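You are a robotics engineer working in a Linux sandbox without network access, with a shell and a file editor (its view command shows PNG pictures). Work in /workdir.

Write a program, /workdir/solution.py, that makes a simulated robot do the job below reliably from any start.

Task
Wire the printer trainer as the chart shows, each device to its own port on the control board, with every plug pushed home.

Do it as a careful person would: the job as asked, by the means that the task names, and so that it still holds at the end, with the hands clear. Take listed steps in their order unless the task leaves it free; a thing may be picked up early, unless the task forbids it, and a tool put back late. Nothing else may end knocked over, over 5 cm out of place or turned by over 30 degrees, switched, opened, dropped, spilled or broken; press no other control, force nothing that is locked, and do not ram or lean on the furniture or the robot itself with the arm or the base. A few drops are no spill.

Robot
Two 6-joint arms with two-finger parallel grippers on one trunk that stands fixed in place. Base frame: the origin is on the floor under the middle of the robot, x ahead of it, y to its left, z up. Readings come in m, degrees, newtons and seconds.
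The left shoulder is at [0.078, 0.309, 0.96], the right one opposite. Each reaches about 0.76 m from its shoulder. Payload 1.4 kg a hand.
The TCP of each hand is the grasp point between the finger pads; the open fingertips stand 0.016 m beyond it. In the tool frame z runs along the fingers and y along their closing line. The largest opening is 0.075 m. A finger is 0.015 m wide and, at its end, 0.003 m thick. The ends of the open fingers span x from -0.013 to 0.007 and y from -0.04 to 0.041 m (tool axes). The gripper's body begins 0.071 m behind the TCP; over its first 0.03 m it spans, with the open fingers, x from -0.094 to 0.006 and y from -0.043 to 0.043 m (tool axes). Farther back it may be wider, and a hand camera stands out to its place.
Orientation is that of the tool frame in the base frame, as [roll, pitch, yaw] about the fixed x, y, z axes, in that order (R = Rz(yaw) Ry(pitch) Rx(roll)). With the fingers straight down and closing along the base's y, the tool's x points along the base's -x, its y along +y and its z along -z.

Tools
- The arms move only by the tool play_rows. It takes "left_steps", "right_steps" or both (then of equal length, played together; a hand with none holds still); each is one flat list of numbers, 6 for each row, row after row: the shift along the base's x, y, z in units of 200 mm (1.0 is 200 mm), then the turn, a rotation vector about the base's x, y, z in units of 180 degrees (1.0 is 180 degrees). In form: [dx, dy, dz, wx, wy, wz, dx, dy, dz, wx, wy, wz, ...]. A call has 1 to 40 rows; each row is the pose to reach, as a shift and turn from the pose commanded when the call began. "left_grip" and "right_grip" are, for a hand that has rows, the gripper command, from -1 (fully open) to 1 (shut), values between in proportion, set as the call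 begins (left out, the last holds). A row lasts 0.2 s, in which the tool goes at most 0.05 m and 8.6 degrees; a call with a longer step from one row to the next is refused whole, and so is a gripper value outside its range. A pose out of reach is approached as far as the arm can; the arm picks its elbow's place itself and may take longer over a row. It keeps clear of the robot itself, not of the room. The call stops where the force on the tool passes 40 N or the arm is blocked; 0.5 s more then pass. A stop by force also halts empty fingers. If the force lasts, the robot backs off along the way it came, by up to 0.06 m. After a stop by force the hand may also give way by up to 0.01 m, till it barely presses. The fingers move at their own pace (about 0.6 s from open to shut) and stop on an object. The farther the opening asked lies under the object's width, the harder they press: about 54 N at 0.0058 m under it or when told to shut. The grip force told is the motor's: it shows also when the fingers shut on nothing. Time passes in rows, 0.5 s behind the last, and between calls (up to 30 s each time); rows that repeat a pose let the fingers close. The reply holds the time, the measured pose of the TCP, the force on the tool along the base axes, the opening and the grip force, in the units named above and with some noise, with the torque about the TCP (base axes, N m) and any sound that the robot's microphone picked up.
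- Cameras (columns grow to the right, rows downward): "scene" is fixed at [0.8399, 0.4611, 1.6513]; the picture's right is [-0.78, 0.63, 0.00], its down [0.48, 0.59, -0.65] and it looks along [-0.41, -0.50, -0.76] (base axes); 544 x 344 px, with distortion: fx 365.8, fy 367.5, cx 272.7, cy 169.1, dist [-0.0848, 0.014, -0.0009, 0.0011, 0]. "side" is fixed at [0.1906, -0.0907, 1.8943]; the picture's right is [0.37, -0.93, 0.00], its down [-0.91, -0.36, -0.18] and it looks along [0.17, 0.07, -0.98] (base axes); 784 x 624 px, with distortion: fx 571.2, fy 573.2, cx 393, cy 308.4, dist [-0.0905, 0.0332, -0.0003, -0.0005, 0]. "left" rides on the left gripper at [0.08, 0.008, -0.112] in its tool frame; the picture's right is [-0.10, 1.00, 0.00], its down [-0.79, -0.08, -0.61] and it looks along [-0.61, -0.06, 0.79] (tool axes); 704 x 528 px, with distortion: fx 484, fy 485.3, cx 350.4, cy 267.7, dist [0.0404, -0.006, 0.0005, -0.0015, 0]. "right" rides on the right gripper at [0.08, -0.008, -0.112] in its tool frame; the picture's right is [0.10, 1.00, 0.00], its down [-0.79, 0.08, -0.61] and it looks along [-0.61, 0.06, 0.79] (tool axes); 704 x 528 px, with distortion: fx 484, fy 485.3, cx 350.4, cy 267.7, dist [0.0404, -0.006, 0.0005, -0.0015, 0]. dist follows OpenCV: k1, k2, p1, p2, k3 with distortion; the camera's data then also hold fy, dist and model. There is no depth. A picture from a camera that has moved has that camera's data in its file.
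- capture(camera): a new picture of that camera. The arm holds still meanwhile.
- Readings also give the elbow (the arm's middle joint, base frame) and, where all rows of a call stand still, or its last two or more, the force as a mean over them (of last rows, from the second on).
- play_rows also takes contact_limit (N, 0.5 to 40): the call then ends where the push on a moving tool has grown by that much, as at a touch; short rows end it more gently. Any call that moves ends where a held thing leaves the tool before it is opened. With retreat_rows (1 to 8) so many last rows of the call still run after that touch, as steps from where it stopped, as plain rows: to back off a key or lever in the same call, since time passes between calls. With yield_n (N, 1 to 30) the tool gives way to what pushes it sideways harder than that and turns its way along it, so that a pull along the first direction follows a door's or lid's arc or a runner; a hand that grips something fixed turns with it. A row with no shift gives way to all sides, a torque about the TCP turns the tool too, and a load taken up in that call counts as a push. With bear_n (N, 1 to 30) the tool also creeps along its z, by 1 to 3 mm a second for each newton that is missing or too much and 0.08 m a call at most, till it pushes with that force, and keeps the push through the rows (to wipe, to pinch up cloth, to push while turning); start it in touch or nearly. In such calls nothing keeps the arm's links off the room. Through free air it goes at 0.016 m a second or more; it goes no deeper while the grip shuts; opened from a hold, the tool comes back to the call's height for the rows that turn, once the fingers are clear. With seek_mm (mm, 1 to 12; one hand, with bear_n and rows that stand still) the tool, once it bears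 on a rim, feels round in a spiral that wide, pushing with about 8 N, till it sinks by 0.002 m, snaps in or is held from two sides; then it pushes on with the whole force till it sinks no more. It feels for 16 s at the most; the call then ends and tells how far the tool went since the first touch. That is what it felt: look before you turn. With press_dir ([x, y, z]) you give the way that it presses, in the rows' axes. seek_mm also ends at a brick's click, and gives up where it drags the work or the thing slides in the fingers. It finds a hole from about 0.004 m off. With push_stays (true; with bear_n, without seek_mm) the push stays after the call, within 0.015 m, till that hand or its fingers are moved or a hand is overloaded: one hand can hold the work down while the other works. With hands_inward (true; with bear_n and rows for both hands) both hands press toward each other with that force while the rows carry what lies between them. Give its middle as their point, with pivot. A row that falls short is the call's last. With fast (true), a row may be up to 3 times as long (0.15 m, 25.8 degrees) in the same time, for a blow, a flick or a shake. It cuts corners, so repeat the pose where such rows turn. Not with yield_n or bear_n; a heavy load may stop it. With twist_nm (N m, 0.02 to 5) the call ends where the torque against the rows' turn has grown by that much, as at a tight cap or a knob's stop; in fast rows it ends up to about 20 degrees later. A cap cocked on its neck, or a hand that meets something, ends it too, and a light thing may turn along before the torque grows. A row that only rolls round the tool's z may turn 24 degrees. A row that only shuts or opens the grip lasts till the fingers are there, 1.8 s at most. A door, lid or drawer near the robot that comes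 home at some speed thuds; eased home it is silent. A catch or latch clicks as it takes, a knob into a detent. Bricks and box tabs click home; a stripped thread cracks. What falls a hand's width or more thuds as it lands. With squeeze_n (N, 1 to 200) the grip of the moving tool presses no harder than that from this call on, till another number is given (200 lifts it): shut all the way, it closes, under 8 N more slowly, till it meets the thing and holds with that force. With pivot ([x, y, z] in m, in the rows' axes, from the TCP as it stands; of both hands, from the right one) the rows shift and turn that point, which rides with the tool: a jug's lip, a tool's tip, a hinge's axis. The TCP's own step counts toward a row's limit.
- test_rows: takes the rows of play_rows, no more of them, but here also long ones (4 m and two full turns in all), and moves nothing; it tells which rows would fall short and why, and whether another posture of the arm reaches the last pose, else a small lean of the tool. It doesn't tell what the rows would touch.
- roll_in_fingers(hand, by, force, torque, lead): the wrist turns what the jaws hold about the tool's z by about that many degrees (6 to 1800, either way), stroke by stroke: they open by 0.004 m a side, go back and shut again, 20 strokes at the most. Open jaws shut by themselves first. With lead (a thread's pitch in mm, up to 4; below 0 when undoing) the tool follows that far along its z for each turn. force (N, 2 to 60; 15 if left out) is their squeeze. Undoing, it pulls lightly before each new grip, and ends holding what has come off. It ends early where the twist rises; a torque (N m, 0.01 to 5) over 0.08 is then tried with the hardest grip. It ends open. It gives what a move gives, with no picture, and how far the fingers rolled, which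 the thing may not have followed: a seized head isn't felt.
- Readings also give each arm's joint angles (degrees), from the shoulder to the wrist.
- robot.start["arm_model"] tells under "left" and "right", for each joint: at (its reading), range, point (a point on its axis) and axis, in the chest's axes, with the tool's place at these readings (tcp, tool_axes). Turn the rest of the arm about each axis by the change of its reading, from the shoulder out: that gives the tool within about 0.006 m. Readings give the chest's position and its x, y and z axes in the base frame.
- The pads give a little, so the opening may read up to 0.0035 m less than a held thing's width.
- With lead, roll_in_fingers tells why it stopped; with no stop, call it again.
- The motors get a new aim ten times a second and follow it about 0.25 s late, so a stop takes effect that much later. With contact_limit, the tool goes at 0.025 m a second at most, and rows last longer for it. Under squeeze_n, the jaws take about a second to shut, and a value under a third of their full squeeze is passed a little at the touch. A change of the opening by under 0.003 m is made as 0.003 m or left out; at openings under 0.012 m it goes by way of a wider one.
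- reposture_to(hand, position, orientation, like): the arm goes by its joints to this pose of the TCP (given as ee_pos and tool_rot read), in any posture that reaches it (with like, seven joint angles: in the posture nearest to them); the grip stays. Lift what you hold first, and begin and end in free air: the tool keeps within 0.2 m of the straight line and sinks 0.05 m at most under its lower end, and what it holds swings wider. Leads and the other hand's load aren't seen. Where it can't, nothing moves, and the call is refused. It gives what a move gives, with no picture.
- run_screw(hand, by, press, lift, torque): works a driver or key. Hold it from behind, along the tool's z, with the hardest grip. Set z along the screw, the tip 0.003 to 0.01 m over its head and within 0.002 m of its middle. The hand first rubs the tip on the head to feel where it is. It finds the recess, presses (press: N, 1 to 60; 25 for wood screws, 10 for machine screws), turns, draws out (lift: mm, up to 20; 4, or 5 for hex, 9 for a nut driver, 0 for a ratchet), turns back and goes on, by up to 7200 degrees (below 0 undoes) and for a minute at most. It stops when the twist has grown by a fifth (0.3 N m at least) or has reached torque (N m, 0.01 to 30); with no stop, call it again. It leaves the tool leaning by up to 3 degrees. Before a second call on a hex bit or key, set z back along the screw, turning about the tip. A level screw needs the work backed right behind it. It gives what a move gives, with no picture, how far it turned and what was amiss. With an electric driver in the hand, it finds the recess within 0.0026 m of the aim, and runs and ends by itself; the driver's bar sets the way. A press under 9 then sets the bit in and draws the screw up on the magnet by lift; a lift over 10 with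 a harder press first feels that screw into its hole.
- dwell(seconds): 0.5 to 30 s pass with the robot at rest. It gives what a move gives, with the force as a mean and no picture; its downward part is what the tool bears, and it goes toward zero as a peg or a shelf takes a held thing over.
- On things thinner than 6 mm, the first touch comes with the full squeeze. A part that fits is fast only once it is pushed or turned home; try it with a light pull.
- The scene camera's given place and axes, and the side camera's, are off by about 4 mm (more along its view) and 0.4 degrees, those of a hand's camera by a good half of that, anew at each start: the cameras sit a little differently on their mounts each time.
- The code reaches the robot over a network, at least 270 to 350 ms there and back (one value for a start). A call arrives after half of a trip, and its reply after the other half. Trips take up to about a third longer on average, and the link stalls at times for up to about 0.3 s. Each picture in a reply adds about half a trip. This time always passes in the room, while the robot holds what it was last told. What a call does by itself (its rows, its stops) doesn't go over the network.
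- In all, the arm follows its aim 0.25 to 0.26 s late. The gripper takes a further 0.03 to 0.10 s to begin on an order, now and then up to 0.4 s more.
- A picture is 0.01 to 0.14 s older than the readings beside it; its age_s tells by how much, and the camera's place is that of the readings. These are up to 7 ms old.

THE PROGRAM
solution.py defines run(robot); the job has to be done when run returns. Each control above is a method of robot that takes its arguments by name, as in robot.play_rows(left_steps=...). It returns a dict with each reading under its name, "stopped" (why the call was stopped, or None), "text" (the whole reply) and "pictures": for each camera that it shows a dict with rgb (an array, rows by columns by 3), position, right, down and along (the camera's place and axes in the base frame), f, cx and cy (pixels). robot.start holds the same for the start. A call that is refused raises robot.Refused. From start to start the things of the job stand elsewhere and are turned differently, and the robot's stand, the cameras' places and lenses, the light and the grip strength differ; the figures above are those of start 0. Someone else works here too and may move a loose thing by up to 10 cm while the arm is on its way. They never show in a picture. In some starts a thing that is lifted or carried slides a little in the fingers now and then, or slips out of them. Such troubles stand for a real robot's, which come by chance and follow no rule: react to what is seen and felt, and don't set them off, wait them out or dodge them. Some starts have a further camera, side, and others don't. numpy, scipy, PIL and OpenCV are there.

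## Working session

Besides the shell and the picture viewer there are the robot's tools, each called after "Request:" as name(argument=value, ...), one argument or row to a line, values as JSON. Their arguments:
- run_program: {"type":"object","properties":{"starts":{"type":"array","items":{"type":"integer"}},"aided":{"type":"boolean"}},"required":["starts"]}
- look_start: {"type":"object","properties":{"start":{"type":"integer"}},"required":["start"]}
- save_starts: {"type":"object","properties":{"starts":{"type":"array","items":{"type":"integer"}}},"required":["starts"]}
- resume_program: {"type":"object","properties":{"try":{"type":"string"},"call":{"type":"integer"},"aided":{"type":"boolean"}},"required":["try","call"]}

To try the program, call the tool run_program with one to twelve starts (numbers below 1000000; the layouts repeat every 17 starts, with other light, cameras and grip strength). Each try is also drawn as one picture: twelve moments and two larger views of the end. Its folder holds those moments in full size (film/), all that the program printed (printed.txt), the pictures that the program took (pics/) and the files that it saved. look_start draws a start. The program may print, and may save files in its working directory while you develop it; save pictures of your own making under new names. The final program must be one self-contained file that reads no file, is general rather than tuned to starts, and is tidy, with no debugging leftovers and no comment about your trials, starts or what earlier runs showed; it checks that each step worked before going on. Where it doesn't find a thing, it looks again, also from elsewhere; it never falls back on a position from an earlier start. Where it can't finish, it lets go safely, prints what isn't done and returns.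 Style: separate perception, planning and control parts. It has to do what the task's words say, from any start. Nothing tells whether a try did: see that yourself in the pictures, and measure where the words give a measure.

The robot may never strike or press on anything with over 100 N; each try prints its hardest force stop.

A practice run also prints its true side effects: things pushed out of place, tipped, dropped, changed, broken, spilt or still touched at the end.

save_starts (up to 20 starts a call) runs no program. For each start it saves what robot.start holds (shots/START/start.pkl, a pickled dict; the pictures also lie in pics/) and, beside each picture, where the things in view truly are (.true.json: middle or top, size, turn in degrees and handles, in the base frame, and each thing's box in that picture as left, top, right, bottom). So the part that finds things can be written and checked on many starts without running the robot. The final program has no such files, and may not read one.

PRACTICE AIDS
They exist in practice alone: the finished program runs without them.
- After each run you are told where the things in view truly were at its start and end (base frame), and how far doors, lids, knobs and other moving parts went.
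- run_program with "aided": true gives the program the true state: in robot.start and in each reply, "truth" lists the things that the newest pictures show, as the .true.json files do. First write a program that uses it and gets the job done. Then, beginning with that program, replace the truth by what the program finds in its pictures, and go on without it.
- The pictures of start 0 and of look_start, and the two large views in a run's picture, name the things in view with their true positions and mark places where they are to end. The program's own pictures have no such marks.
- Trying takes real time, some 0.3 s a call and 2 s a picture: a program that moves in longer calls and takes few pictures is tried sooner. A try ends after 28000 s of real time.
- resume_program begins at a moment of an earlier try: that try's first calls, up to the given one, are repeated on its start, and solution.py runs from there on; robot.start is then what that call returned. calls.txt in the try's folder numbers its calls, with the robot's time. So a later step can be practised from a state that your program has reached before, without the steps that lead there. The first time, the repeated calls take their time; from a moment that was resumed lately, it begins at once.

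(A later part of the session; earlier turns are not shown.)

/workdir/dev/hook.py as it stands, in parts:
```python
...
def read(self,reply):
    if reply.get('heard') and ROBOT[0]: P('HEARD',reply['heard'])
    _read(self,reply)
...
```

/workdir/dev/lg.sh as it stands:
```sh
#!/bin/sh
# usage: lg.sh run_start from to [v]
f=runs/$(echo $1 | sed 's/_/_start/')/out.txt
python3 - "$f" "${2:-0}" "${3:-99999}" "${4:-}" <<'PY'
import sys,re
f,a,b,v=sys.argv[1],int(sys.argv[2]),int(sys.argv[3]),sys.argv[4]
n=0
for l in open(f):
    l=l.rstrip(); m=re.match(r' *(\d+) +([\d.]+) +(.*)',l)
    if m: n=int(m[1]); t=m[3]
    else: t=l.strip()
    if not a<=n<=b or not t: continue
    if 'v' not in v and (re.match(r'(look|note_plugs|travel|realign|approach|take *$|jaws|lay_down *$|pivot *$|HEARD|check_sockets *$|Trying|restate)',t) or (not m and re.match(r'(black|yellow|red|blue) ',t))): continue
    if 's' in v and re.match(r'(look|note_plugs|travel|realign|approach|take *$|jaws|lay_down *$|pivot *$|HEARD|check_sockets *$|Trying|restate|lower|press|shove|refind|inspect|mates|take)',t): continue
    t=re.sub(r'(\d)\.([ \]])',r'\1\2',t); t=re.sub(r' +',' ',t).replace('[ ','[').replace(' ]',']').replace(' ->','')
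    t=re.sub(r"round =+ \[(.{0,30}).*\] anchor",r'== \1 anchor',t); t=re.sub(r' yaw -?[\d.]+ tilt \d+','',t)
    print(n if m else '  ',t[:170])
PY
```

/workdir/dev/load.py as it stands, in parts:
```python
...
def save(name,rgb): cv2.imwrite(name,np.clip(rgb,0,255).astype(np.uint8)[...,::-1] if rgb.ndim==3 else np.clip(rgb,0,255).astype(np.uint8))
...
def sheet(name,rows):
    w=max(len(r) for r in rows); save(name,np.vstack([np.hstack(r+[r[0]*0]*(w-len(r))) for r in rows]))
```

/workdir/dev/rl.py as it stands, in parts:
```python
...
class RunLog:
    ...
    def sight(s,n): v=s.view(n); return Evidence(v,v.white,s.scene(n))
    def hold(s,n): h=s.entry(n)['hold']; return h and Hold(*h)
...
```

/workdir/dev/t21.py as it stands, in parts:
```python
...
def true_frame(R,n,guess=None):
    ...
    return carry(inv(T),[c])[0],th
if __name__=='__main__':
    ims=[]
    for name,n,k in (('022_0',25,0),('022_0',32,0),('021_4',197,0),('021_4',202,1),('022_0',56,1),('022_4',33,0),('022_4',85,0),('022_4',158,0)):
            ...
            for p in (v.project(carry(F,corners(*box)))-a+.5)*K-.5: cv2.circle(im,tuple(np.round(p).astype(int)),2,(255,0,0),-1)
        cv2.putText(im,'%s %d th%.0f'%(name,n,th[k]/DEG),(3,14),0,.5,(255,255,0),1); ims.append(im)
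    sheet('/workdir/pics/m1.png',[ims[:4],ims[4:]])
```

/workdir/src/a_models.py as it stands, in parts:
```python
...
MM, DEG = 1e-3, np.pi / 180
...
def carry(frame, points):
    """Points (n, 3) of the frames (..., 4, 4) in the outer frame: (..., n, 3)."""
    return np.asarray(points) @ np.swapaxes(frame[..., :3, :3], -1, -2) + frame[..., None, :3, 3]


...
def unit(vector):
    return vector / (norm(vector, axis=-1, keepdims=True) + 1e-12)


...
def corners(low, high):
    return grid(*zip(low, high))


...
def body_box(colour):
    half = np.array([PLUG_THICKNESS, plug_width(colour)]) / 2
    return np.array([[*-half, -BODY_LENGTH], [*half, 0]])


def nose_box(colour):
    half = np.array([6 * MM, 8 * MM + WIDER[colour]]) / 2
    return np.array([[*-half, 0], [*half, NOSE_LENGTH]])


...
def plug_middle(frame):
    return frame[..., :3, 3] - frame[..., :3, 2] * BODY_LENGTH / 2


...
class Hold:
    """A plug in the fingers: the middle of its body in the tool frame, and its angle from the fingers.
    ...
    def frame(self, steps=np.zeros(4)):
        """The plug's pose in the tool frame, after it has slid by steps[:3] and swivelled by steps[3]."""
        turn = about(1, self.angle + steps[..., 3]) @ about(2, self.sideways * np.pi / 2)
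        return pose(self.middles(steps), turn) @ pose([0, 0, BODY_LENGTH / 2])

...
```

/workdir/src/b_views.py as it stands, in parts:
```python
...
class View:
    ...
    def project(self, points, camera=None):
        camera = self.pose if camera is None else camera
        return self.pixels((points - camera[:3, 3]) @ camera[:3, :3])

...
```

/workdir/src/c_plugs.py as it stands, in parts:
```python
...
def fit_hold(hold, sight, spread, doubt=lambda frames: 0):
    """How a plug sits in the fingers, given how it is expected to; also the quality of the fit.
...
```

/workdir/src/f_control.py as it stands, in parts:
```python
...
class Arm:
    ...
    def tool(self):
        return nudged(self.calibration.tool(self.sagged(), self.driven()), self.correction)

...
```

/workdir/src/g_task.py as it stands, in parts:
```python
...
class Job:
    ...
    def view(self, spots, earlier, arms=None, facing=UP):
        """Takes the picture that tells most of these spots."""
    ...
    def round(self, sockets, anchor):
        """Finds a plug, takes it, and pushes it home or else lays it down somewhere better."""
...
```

View /workdir/pics/m1.png

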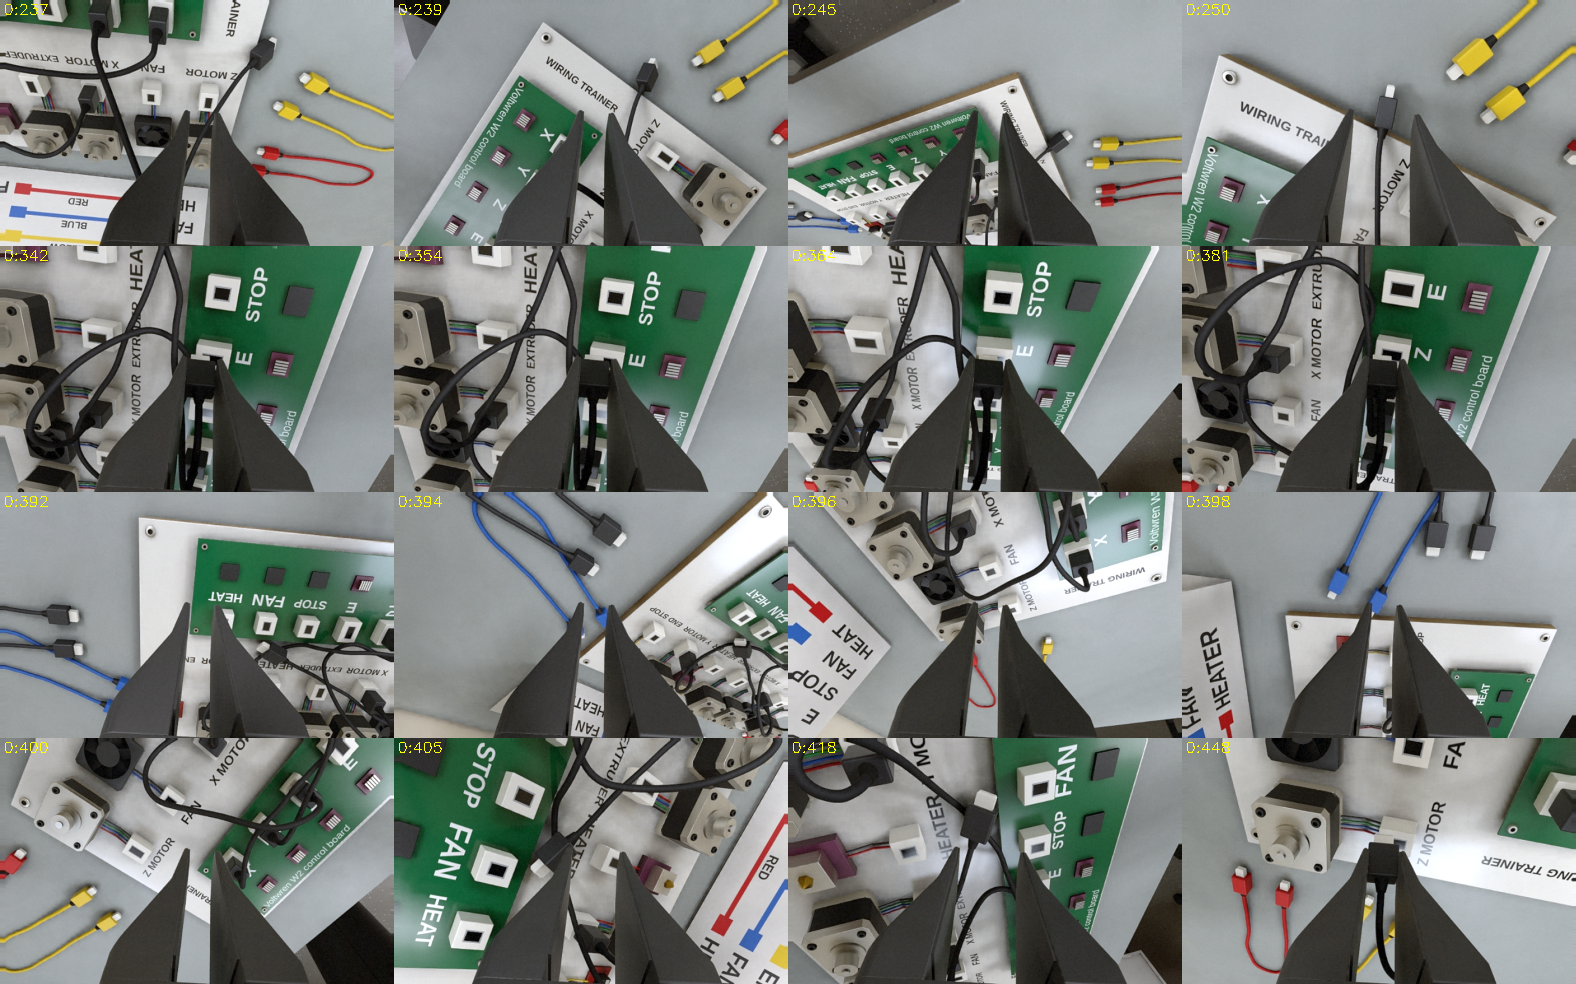

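```bash
cd /workdir; sh dev/lg.sh 026_4 366 386 v; sh dev/lg.sh 026_10 0 99 v | tail -8; sh dev/lg.sh 026_5 66 80 v;  sh dev/lg.sh 026_5 130 170; python3 dev/rl.py 3 0.6 026_4 378 383 393; ls runs/026_start4/film runs/026_start10/film; sed -n 383p runs/026_start4/calls.txt
```

```text
366 look right [-77 70 81] [-2 -8 17] share 0.74 step 0.4
366 inspect hold [-13.9 0.6 26.7] 17.4 side q0.48 tip [-61.7 82.2 40.7] gap 10.8 [err [4.1 1.8 -3.4]]
368 lower off [-0.3 -0.8 -0.3] F [-3.9 0.4 0.2]
369 press 3 tip [-56.5 77.4 28.7]
370 shove 5.2 off [4 -1.8 5.1] [-0 -18 1] F [3.7 1.2 3.5]
370 enter port Y True [-2.1 -1 -4.3]
371 press 12 tip [-57.8 78.9 31.1]
372 press 28 tip [-93.3 75.7 6.5]
373 press 3 tip [-85.6 75.2 4.8]
376 press 2 tip [-85.1 78.5 6.9]
378 press 12 tip [-84.3 80.2 7.9]
378 push_home MISS
383 look right [7 99 124] [1 -29 23] UNREG share 0.13 step 1.4
383 inspect hold [-16.1 0.7 25.7] 18.1 side q0.31 tip [36.2 113.1 94.2] gap 10.8 [err [5.1 11 -13.6]]
16 look left [-50 256 136] [-120 -11 -2] share 0.98 step 2.4
   >> stopped in row 20 (left hand): the force on the tool passed its limit at 40 N (the readings are from after the stop); the commanded pose is now the measured one []
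17 !! travel the left arm was stopped
   Stopped, as the left arm was stopped.
18 restate [0.16 -0.56 0.78 0.84 -0.9 -2.77]
19 restate (array([0.09, -0.57, 0.93, -0.07, -0.85, -1.48]), False)
   Not done: no plug in port X, X MOTOR, port Y, Y MOTOR, port Z, Z MOTOR, port E, EXTRUDER, port STOP, END STOP, port FAN, FAN, port HEAT, HEATER.
19 end, cpu 3
66 look left [-34 214 50] [76 2 2] share 0.88 step 0.7
66 inspect hold [-5.1 0.1 18.5] 24.9 q0.76 tip [-35.8 211.3 15.6] gap 15.9 [err [-0.2 1 0.7]]
70 look left [-56 126 76] [-90 -8 8] share 0.82 step 0.6
70 inspect hold [-5.4 0.1 19.1] 27.7 q0.73 tip [-50.3 124.8 40.9] gap 15.9 [err [0.2 -0.4 0.6]]
72 lower off [-1.2 -0.2 -0.5] F [-1.4 2 1.3]
73 press 3 tip [-62.7 116.3 32.1]
74 shove 5.2 off [-0.3 -0.7 4.3] [-89 -28 0] F [6.1 -3.9 4.1]
74 enter port X True [-0.8 -1.4 -1.9]
75 press 12 tip [-56 118.6 31.3]
76 HEARD snap
76 press 28 tip [-59.4 119.7 22.2]
   >> stopped in row 1 (left hand): the arm was blocked; the commanded pose is now the measured one []
77 !! push_home the left arm was stopped
77 lay_down
78 HEARD pop
78 restate [-0.86 3.04 -4.93 2.27 -1.26 -0.91]
79 restate (array([-0.47, 1.65, -1.29, 1.02, -0.87, -0.89]), False)
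131 inspect hold [-13.1 0.1 16.1] 19.6 q0.48 tip [-55.2 113.2 37.9] gap 15.9 [err [-0.5 4.3 3.7]]
134 lower off [-1.8 1.3 -3.1] F [3.7 2.2 -0.3]
135 press 3 tip [-60.7 122.3 30.5]
136 shove 5.2 off [-0.2 -0 5] [90 -20 -1] F [3.5 0.8 6.1]
136 enter port X True [1.4 -0.4 -2.7]
137 press 12 tip [-54 119.2 32]
   >> stopped in row 10 (right hand): the arm was blocked; the commanded pose is now the measured one []
138 !! press the right arm was stopped
139 press 3 tip [-55.5 120.1 30.5]
142 press 2 tip [-58.2 119 17.6]
144 press 12 tip [-57.1 118.9 17.4]
   >> stopped in row 7 (right hand): the arm was blocked (hand on something outside); the commanded pose is now the measured one []
145 !! press the right arm was stopped
146 press 3 tip [-58 119.7 17.4]
146 push_home MISS
152 inspect hold [-17.3 0.5 12.9] 17.8 q0.45 tip [-52.8 117.1 38.9] gap 15.9 [err [-0.1 5 -6]]
155 lower off [-0.7 -1 -3.4] F [-2.5 -3.2 1.7]
156 press 3 tip [-74.5 116.4 19.2]
156 enter port X False [-12.4 -6.3 -14.2]
161 inspect hold [-17.1 0.3 13] 17.6 q0.51 tip [-51.1 113.7 34.5] gap 15.9 [err [0.5 5.3 -5.6]]
164 lower off [0.7 -0.8 -2.2] F [1.4 1.6 -0.8]
165 press 3 tip [-60.6 116.9 20.3]
165 enter port X False [1.5 -5.9 -12.8]
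170 inspect hold [-17.1 0.5 12.9] 17.8 q0.51 tip [-53.7 72.1 36.9] gap 15.9 [err [0.8 4.7 -5.2]]
runs/026_start10/film:
00_0s.png
01_10s.png
02_17s.png
03_22s.png
04_28s.png
05_34s.png
06_34s.png
07_39s.png
08_46s.png
09_51s.png
10_56s.png
11_58s.png

runs/026_start4/film:
00_0s.png
01_38s.png
02_75s.png
03_138s.png
04_199s.png
05_287s.png
06_411s.png
07_580s.png
08_811s.png
09_949s.png
10_1115s.png
11_1286s.png
383 990.1 s captureTraceback (most recent call last):
  File "/workdir/dev/rl.py", line 28, in <module>
    else: ims.append(picture(R,int(a),k))
                     ~~~~~~~^^^^^^^^^^^^
  File "/workdir/dev/rl.py", line 23, in picture
    v=R.view(n); im=(255*np.clip(v.rgb/v.white*.8,0,1)**.75).astype(np.uint8)[:440].copy(); draw(v,plugs,im); im=cv2.resize(im,None,fx=k,fy=k,interpolation=cv2.INTER_AREA); cv2.putText(im,'%s:%d'%(R.start,n),(3,14),0,.5,(255,255,0),1); return im
  File "/workdir/dev/rl.py", line 16, in view
    e=s.entry(n); f=s.F[n]; d=json.load(open(f[:-3]+'json')); d['rgb']=np.array(Image.open(f).convert('RGB')); v=View(d); v.raw=v.pose
  File "/workdir/dev/rl.py", line 10, in entry
    def entry(s,n): return s.L[s.idx[n]]
                               ~~~~~^^^
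KeyError: 378
```

```bash
cd /workdir; python3 dev/rl.py 3 0.6 026_4 366 383 393; python3 -c "
from PIL import Image
a=Image.open('pics/m1.png'); W=max(a.width,1280); o=Image.new('RGB',(W,a.height+400))
o.paste(a,(0,0)); o.paste(Image.open('runs/026_start4/film/09_949s.png'),(0,a.height)); o.paste(Image.open('runs/026_start10/film/09_51s.png'),(640,a.height)); o.save('pics/m2.png')"; sed -n 14,19p runs/026_start10/calls.txt; sh dev/lg.sh 026_10 0 16 v
```

```text
14 39.8 s capture
15 45.7 s play_rows
16 46.0 s capture
17 51.1 s play_rows
18 56.4 s play_rows
19 57.4 s reposture_to
1 restate [-0.56 1.13 0.58 -0.59 0.57 -0.7]
2 restate (array([-0.49, 1.15, 0.52, -0.51, 0.56, -0.73]), False)
3 look right [-47 -5 135] [1 -10 -1] share 0.91 step 11.6
5 look right [1 95 140] [-61 8 -0] share 0.97 step 5.8
6 travel lag [-0.44 -2.19 0.57 -1.11 -0.75 -0.82] F [12.2 -2 0.7]
7 look right [46 -148 135] [60 -12 1] share 0.95 step 3.9
9 look right [50 2 140] [120 8 0] share 0.85 step 2.2
12 restate [-0.3 1.27 1.18 -1.25 0.7 0.59]
13 restate (array([-0.27, 1.26, 1.14, -1 , 0.72, 0.61]), False)
14 look left [-83 109 124] [-32 -31 3] share 0.84 step 22.1
16 look left [-50 256 136] [-120 -11 -2] share 0.98 step 2.4
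   >> stopped in row 20 (left hand): the force on the tool passed its limit at 40 N (the readings are from after the stop); the commanded pose is now the measured one []
```

View /workdir/pics/m2.png

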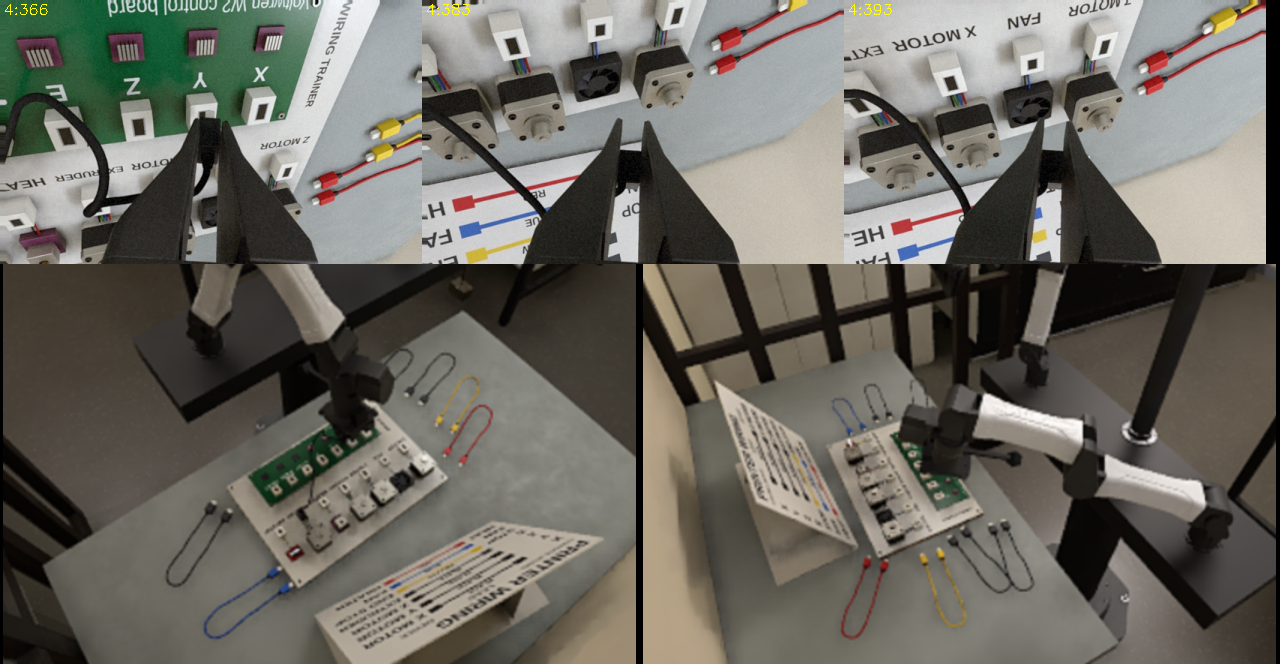

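```bash
cd /workdir; cat dev/load.py | head -30; cat > dev/t22.py <<'E'
exec(open('/workdir/dev/t21.py').read().split("if __name__=='__main__':\n    ims")[0].replace("__name__=='__main__'","False"))
rows=[]
for name in '026_0 026_1 026_4 026_5 026_8 025_0 025_4'.split():
    R=RunLog(name); last=None
    for e in R.L:
        if not e['hold'] or e['hold'][0]!='black': continue
        t=true_frame(R,e['n'])
        if t is None: continue
        loc,th=t; h=R.hold(e['n']); th=min(th,key=lambda a:abs(a-h.angle))
        if th>55*DEG or last is not None and norm(loc-last[0])<1.5*MM and abs(th-last[1])<4*DEG and np.random.rand()<.7: continue
        last=(loc,th); s=R.sight(e['n']); ray=unit(loc-e['mount'][:3,3])
        g=Hold('black',loc*[1,0,1],22*DEG,h.sideways)
        f,q=fit_hold(g,s,[12*MM,.7*MM,12*MM,25*DEG])
        g2=Hold('black',loc*[1,0,1],22*DEG,h.sideways); tool=s.view.tool; c=carry(tool,[loc])[0]
        f2,q2=fit_hold(g2,s,[3*MM,.7*MM,3*MM,25*DEG],lambda F:((plug_middle(F)-c)@unit(c-s.eye)/(.5*MM))**2)
        rows.append((name,e['n'],th/DEG,(f.middle-loc)@ray*1e3,(f.angle-th)/DEG,q,(f2.angle-th)/DEG,q2,h.sideways))
        print('%s %d th %.0f | free: depth %.1f ang %.1f q%.2f | known: ang %.1f q%.2f %s'%rows[-1],flush=True)
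E
time python3 dev/t22.py 2>&1 | tail -90
```

```text
import glob,pickle,sys,time
for f in sorted(glob.glob('/workdir/src/*.py'))+['/workdir/dev/dbg.py']: exec(compile(open(f).read(),f,'exec'))
CENTRES={0:(.51,-.19),1:(.51,.01),2:(.41,-.24),3:(.41,-.23),4:(.46,-.24),5:(.51,-.14),6:(.41,-.09),7:(.51,-.09),8:(.41,-.19),9:(.41,-.24),10:(.51,-.24),11:(.46,-.14),12:(.41,-.19),13:(.41,-.24),14:(.41,-.09),15:(.46,-.14),16:(.51,-.09)}
def survey(n):
    log=pickle.load(open(glob.glob('/workdir/runs/01[34]_start%d/log.pkl'%n)[0],'rb')); out=[]
    for e in log:
        if e[0]!='cal': v=fat(e[1]); v.hand=e[0]; v.truth=e[2]; out.append(v)
    return out
def save(name,rgb): cv2.imwrite(name,np.clip(rgb,0,255).astype(np.uint8)[...,::-1] if rgb.ndim==3 else np.clip(rgb,0,255).astype(np.uint8))
def whites(V):
    for h in ('left','right'):
        W=[plate_white(u) for u in V if getattr(u,'hand','right')==h]; W=[w for w in W if w is not None]
        for u in V:
            if getattr(u,'hand','right')==h and W: u.white=np.median(W,0)
    return V
def true_plugs(truth,n):
    B=np.r_[CENTRES[n%17],.74]; out=[]
    for t in truth:
        if 'plug' in t['name']:
            R=plug_turn((t['yaw']+90)*DEG); c=np.array(t['centre'])-B
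            out.append((t['name'].split()[0],pose(c+R[:,2]*0.0095,R),t['tilt']))
    return out
def draw(v,plugs,im=None,col=(0,255,0),k=1):
    im=np.clip(v.rgb/v.white*200,0,255).astype(np.uint8) if im is None else im
    for p in plugs:
        for box in (body_box(p.colour),nose_box(p.colour)):
            px=(v.project(carry(p.frame,corners(*box)))+.5)*k-.5
            if abs(px).max()>3000*k: continue
            for i in range(8):
                for b in (1,2,4):
026_0 224 th 22 | free: depth 2.2 ang -0.7 q0.64 | known: ang -0.5 q0.63 False
026_0 268 th 24 | free: depth 1.4 ang 23.4 q0.64 | known: ang 22.4 q0.57 True
026_0 271 th 36 | free: depth -0.9 ang 38.8 q0.53 | known: ang -4.3 q0.44 True
026_0 283 th -1 | free: depth 4.9 ang 12.7 q0.50 | known: ang 13.3 q0.47 True
026_0 290 th 5 | free: depth 13.2 ang 15.0 q0.41 | known: ang 9.0 q0.41 True
026_0 334 th 13 | free: depth 5.6 ang 5.1 q0.54 | known: ang 4.5 q0.51 False
026_0 342 th 14 | free: depth 5.7 ang 0.8 q0.65 | known: ang -1.5 q0.62 False
026_0 354 th 14 | free: depth 4.7 ang 0.2 q0.61 | known: ang -4.5 q0.59 False
026_0 364 th 13 | free: depth 1.3 ang -2.0 q0.69 | known: ang -1.8 q0.66 False
026_0 441 th 29 | free: depth 5.4 ang 0.4 q0.51 | known: ang -1.6 q0.46 False
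026_1 65 th 21 | free: depth 3.3 ang -3.1 q0.64 | known: ang -3.6 q0.62 False
026_1 203 th 20 | free: depth 4.6 ang 0.4 q0.80 | known: ang -1.7 q0.77 False
026_1 309 th 19 | free: depth 4.2 ang 1.2 q0.54 | known: ang 1.0 q0.50 False
026_1 316 th 20 | free: depth -0.3 ang -3.6 q0.57 | known: ang -3.4 q0.57 False
026_4 69 th 9 | free: depth 2.6 ang 4.2 q0.59 | known: ang 2.5 q0.57 False
026_4 76 th 11 | free: depth 6.1 ang 3.4 q0.61 | known: ang 0.1 q0.54 False
026_4 323 th 43 | free: depth 7.0 ang -30.6 q0.50 | known: ang -22.0 q0.40 True
026_4 332 th -2 | free: depth 15.9 ang 21.0 q0.52 | known: ang 15.1 q0.47 True
026_4 335 th -2 | free: depth 12.4 ang 16.6 q0.48 | known: ang 13.5 q0.48 True
026_4 339 th 5 | free: depth 11.9 ang 22.3 q0.47 | known: ang 20.0 q0.45 True
026_4 352 th 15 | free: depth 1.7 ang 1.0 q0.46 | known: ang 4.6 q0.46 True
026_4 357 th 9 | free: depth 13.3 ang 11.2 q0.46 | known: ang 5.4 q0.42 True
026_4 366 th 10 | free: depth 1.7 ang 9.9 q0.50 | known: ang 9.8 q0.50 True
026_4 383 th -46 | free: depth -13.7 ang 61.3 q0.40 | known: ang 63.7 q0.31 True
026_4 403 th -43 | free: depth -14.0 ang 47.3 q0.45 | known: ang 62.4 q0.25 True
026_4 413 th -50 | free: depth -13.1 ang 59.3 q0.43 | known: ang 69.0 q0.30 True
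026_4 450 th 36 | free: depth 4.2 ang -11.6 q0.30 | known: ang -4.4 q0.26 True
026_4 460 th 1 | free: depth 3.2 ang -12.9 q0.38 | known: ang 17.4 q0.34 True
026_4 463 th 1 | free: depth 4.6 ang 19.0 q0.39 | known: ang 17.8 q0.38 True
026_4 467 th 11 | free: depth -2.5 ang 20.7 q0.31 | known: ang 21.1 q0.30 True
026_4 488 th 14 | free: depth 6.1 ang -37.5 q0.37 | known: ang -25.2 q0.33 True
026_4 494 th 11 | free: depth 1.2 ang -13.9 q0.35 | known: ang -18.1 q0.29 True
026_5 63 th 26 | free: depth 2.0 ang 1.1 q0.68 | known: ang 0.5 q0.67 False
026_5 70 th 28 | free: depth 1.5 ang 1.4 q0.75 | known: ang -5.4 q0.74 False
026_5 131 th 49 | free: depth 3.2 ang -3.1 q0.66 | known: ang -2.6 q0.60 False
026_5 152 th 45 | free: depth -0.4 ang -3.1 q0.62 | known: ang -3.1 q0.61 False
026_5 237 th 29 | free: depth 2.4 ang 1.2 q0.65 | known: ang -0.3 q0.63 False
026_5 244 th 30 | free: depth 2.2 ang -3.6 q0.66 | known: ang -4.6 q0.64 False
026_5 259 th 30 | free: depth 3.5 ang 0.7 q0.66 | known: ang -0.9 q0.63 False
026_5 352 th 26 | free: depth 3.6 ang 55.3 q0.59 | known: ang 11.4 q0.50 True
026_5 355 th 36 | free: depth -8.2 ang -4.2 q0.45 | known: ang 0.5 q0.39 True
026_5 368 th -1 | free: depth 1.4 ang 54.3 q0.47 | known: ang 53.6 q0.45 True
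026_5 371 th -1 | free: depth 6.7 ang 32.4 q0.46 | known: ang 54.3 q0.44 True
026_5 375 th 24 | free: depth 12.9 ang 4.9 q0.34 | known: ang 19.6 q0.29 True
026_5 395 th 25 | free: depth 10.7 ang 2.7 q0.38 | known: ang -2.1 q0.31 True
026_5 414 th 24 | free: depth 11.8 ang 4.9 q0.30 | known: ang 15.7 q0.25 True
026_5 434 th 24 | free: depth 4.3 ang 20.8 q0.45 | known: ang 17.8 q0.41 True
026_8 63 th -3 | free: depth 11.0 ang 7.1 q0.56 | known: ang -0.4 q0.43 False
026_8 70 th -5 | free: depth 5.3 ang 48.5 q0.56 | known: ang -1.7 q0.50 False
026_8 79 th -8 | free: depth 7.7 ang 1.6 q0.55 | known: ang -0.5 q0.48 False
026_8 105 th 12 | free: depth 3.6 ang 27.0 q0.57 | known: ang 17.9 q0.51 False
026_8 110 th -11 | free: depth 7.8 ang 2.5 q0.58 | known: ang 41.4 q0.52 False
026_8 123 th -11 | free: depth -9.5 ang 31.6 q0.61 | known: ang 35.4 q0.51 False
026_8 138 th -12 | free: depth 8.8 ang 47.7 q0.54 | known: ang 20.7 q0.49 False
026_8 167 th 22 | free: depth 4.6 ang -2.9 q0.83 | known: ang -4.4 q0.77 False
026_8 254 th 17 | free: depth 7.0 ang 0.5 q0.67 | known: ang -4.4 q0.65 False
026_8 304 th 33 | free: depth 6.4 ang -19.3 q0.35 | known: ang -26.1 q0.20 False
026_8 307 th 33 | free: depth 13.0 ang 3.3 q0.47 | known: ang -27.1 q0.32 False
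026_8 362 th 20 | free: depth 3.6 ang -2.4 q0.69 | known: ang -3.8 q0.66 False
026_8 369 th 22 | free: depth 5.3 ang -1.2 q0.65 | known: ang -5.3 q0.61 False
026_8 447 th 50 | free: depth 7.4 ang -1.1 q0.66 | known: ang -5.5 q0.60 False
026_8 450 th 51 | free: depth 0.1 ang -3.8 q0.76 | known: ang -5.2 q0.71 False
026_8 459 th 25 | free: depth 2.1 ang -4.5 q0.68 | known: ang -5.2 q0.67 False
026_8 462 th 25 | free: depth 3.0 ang -2.9 q0.82 | known: ang -1.9 q0.80 False
025_0 40 th 13 | free: depth 1.9 ang 4.5 q0.53 | known: ang 4.0 q0.52 False
025_0 43 th 13 | free: depth 5.6 ang 0.8 q0.69 | known: ang -1.1 q0.64 False
025_0 55 th 14 | free: depth 5.2 ang -0.6 q0.71 | known: ang -3.9 q0.65 False
025_0 68 th 14 | free: depth 5.8 ang -0.8 q0.69 | known: ang -4.7 q0.65 False
025_0 72 th 9 | free: depth 4.7 ang 9.4 q0.58 | known: ang -0.3 q0.57 False
025_0 79 th 14 | free: depth 4.4 ang 2.4 q0.62 | known: ang -3.7 q0.58 False
025_0 83 th 14 | free: depth 5.6 ang -0.9 q0.70 | known: ang -4.3 q0.68 False
025_0 85 th 11 | free: depth 1.0 ang 3.3 q0.63 | known: ang 3.0 q0.63 False
025_0 87 th 11 | free: depth -0.1 ang 3.3 q0.60 | known: ang 3.1 q0.60 False
025_0 100 th 18 | free: depth 6.1 ang 0.2 q0.61 | known: ang -1.8 q0.61 False
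025_0 102 th 17 | free: depth 3.5 ang 11.8 q0.59 | known: ang -5.9 q0.57 False
025_0 107 th 14 | free: depth 6.8 ang 1.4 q0.67 | known: ang -0.5 q0.64 False
025_0 116 th 16 | free: depth 1.3 ang -5.1 q0.62 | known: ang -5.1 q0.61 False
025_0 123 th 14 | free: depth 5.9 ang -0.4 q0.69 | known: ang -4.2 q0.66 False
025_0 131 th 8 | free: depth 4.4 ang 26.6 q0.62 | known: ang 2.5 q0.61 False
025_0 138 th 13 | free: depth 4.8 ang 0.3 q0.65 | known: ang -0.8 q0.59 False
025_4 41 th 20 | free: depth 3.7 ang -0.5 q0.80 | known: ang -1.7 q0.77 False
025_4 58 th 19 | free: depth 1.9 ang 3.1 q0.58 | known: ang 2.5 q0.57 False
025_4 86 th 21 | free: depth 2.9 ang -2.7 q0.78 | known: ang -4.2 q0.76 False
025_4 90 th 19 | free: depth 2.6 ang 3.1 q0.66 | known: ang 2.8 q0.65 False
025_4 95 th 21 | free: depth 3.9 ang 1.3 q0.78 | known: ang 1.5 q0.75 False
025_4 106 th 19 | free: depth 0.2 ang 4.0 q0.67 | known: ang 3.6 q0.67 False
025_4 122 th 19 | free: depth 0.7 ang 3.2 q0.65 | known: ang 2.9 q0.65 False
025_4 127 th 21 | free: depth 2.3 ang -3.8 q0.79 | known: ang -4.4 q0.77 False
025_4 132 th 21 | free: depth 1.2 ang -3.7 q0.78 | known: ang -4.1 q0.77 False
025_4 151 th 17 | free: depth 1.0 ang 2.2 q0.75 | known: ang 2.1 q0.75 False
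real	0m44.186s
user	0m44.788s
sys	0m0.414s
```

```bash
cd /workdir; cat > dev/t23.py <<'E'
exec(open('/workdir/dev/t21.py').read().split("if __name__=='__main__':\n    ims")[0].replace("__name__=='__main__'","False"))
ims=[]
for name,n in (('026_0',268),('026_0',283),('026_0',290),('026_4',323),('026_4',339),('026_4',366),('026_4',488),('026_5',368),('026_5',395),('026_8',110),('026_8',304),('026_5',131)):
    R=RunLog(name); v=R.view(n); loc,th=true_frame(R,n); h=R.hold(n); th=min(th,key=lambda a:abs(a-h.angle)); H=Hold('black',loc,th,h.sideways); F=v.tool@H.frame()
    c=v.project(plug_middle(F)[None])[0].astype(int); K=3; a=c-[43,65]
    im=cv2.resize((255*np.clip(v.rgb/v.white*1.0,0,1)**.5).astype(np.uint8)[a[1]:a[1]+130,a[0]:a[0]+86],None,fx=K,fy=K,interpolation=cv2.INTER_CUBIC)
    for box in (body_box('black'),nose_box('black')):
        for p in (v.project(carry(F,corners(*box)))-a+.5)*K-.5: cv2.circle(im,tuple(np.round(p).astype(int)),2,(255,0,0),-1)
    cv2.putText(im,'%s %d th%.0f'%(name,n,th/DEG),(3,14),0,.5,(255,255,0),1); ims.append(im)
sheet('/workdir/pics/m1.png',[ims[:6],ims[6:]])
E
python3 dev/t23.py
```

```text
(no output)
```

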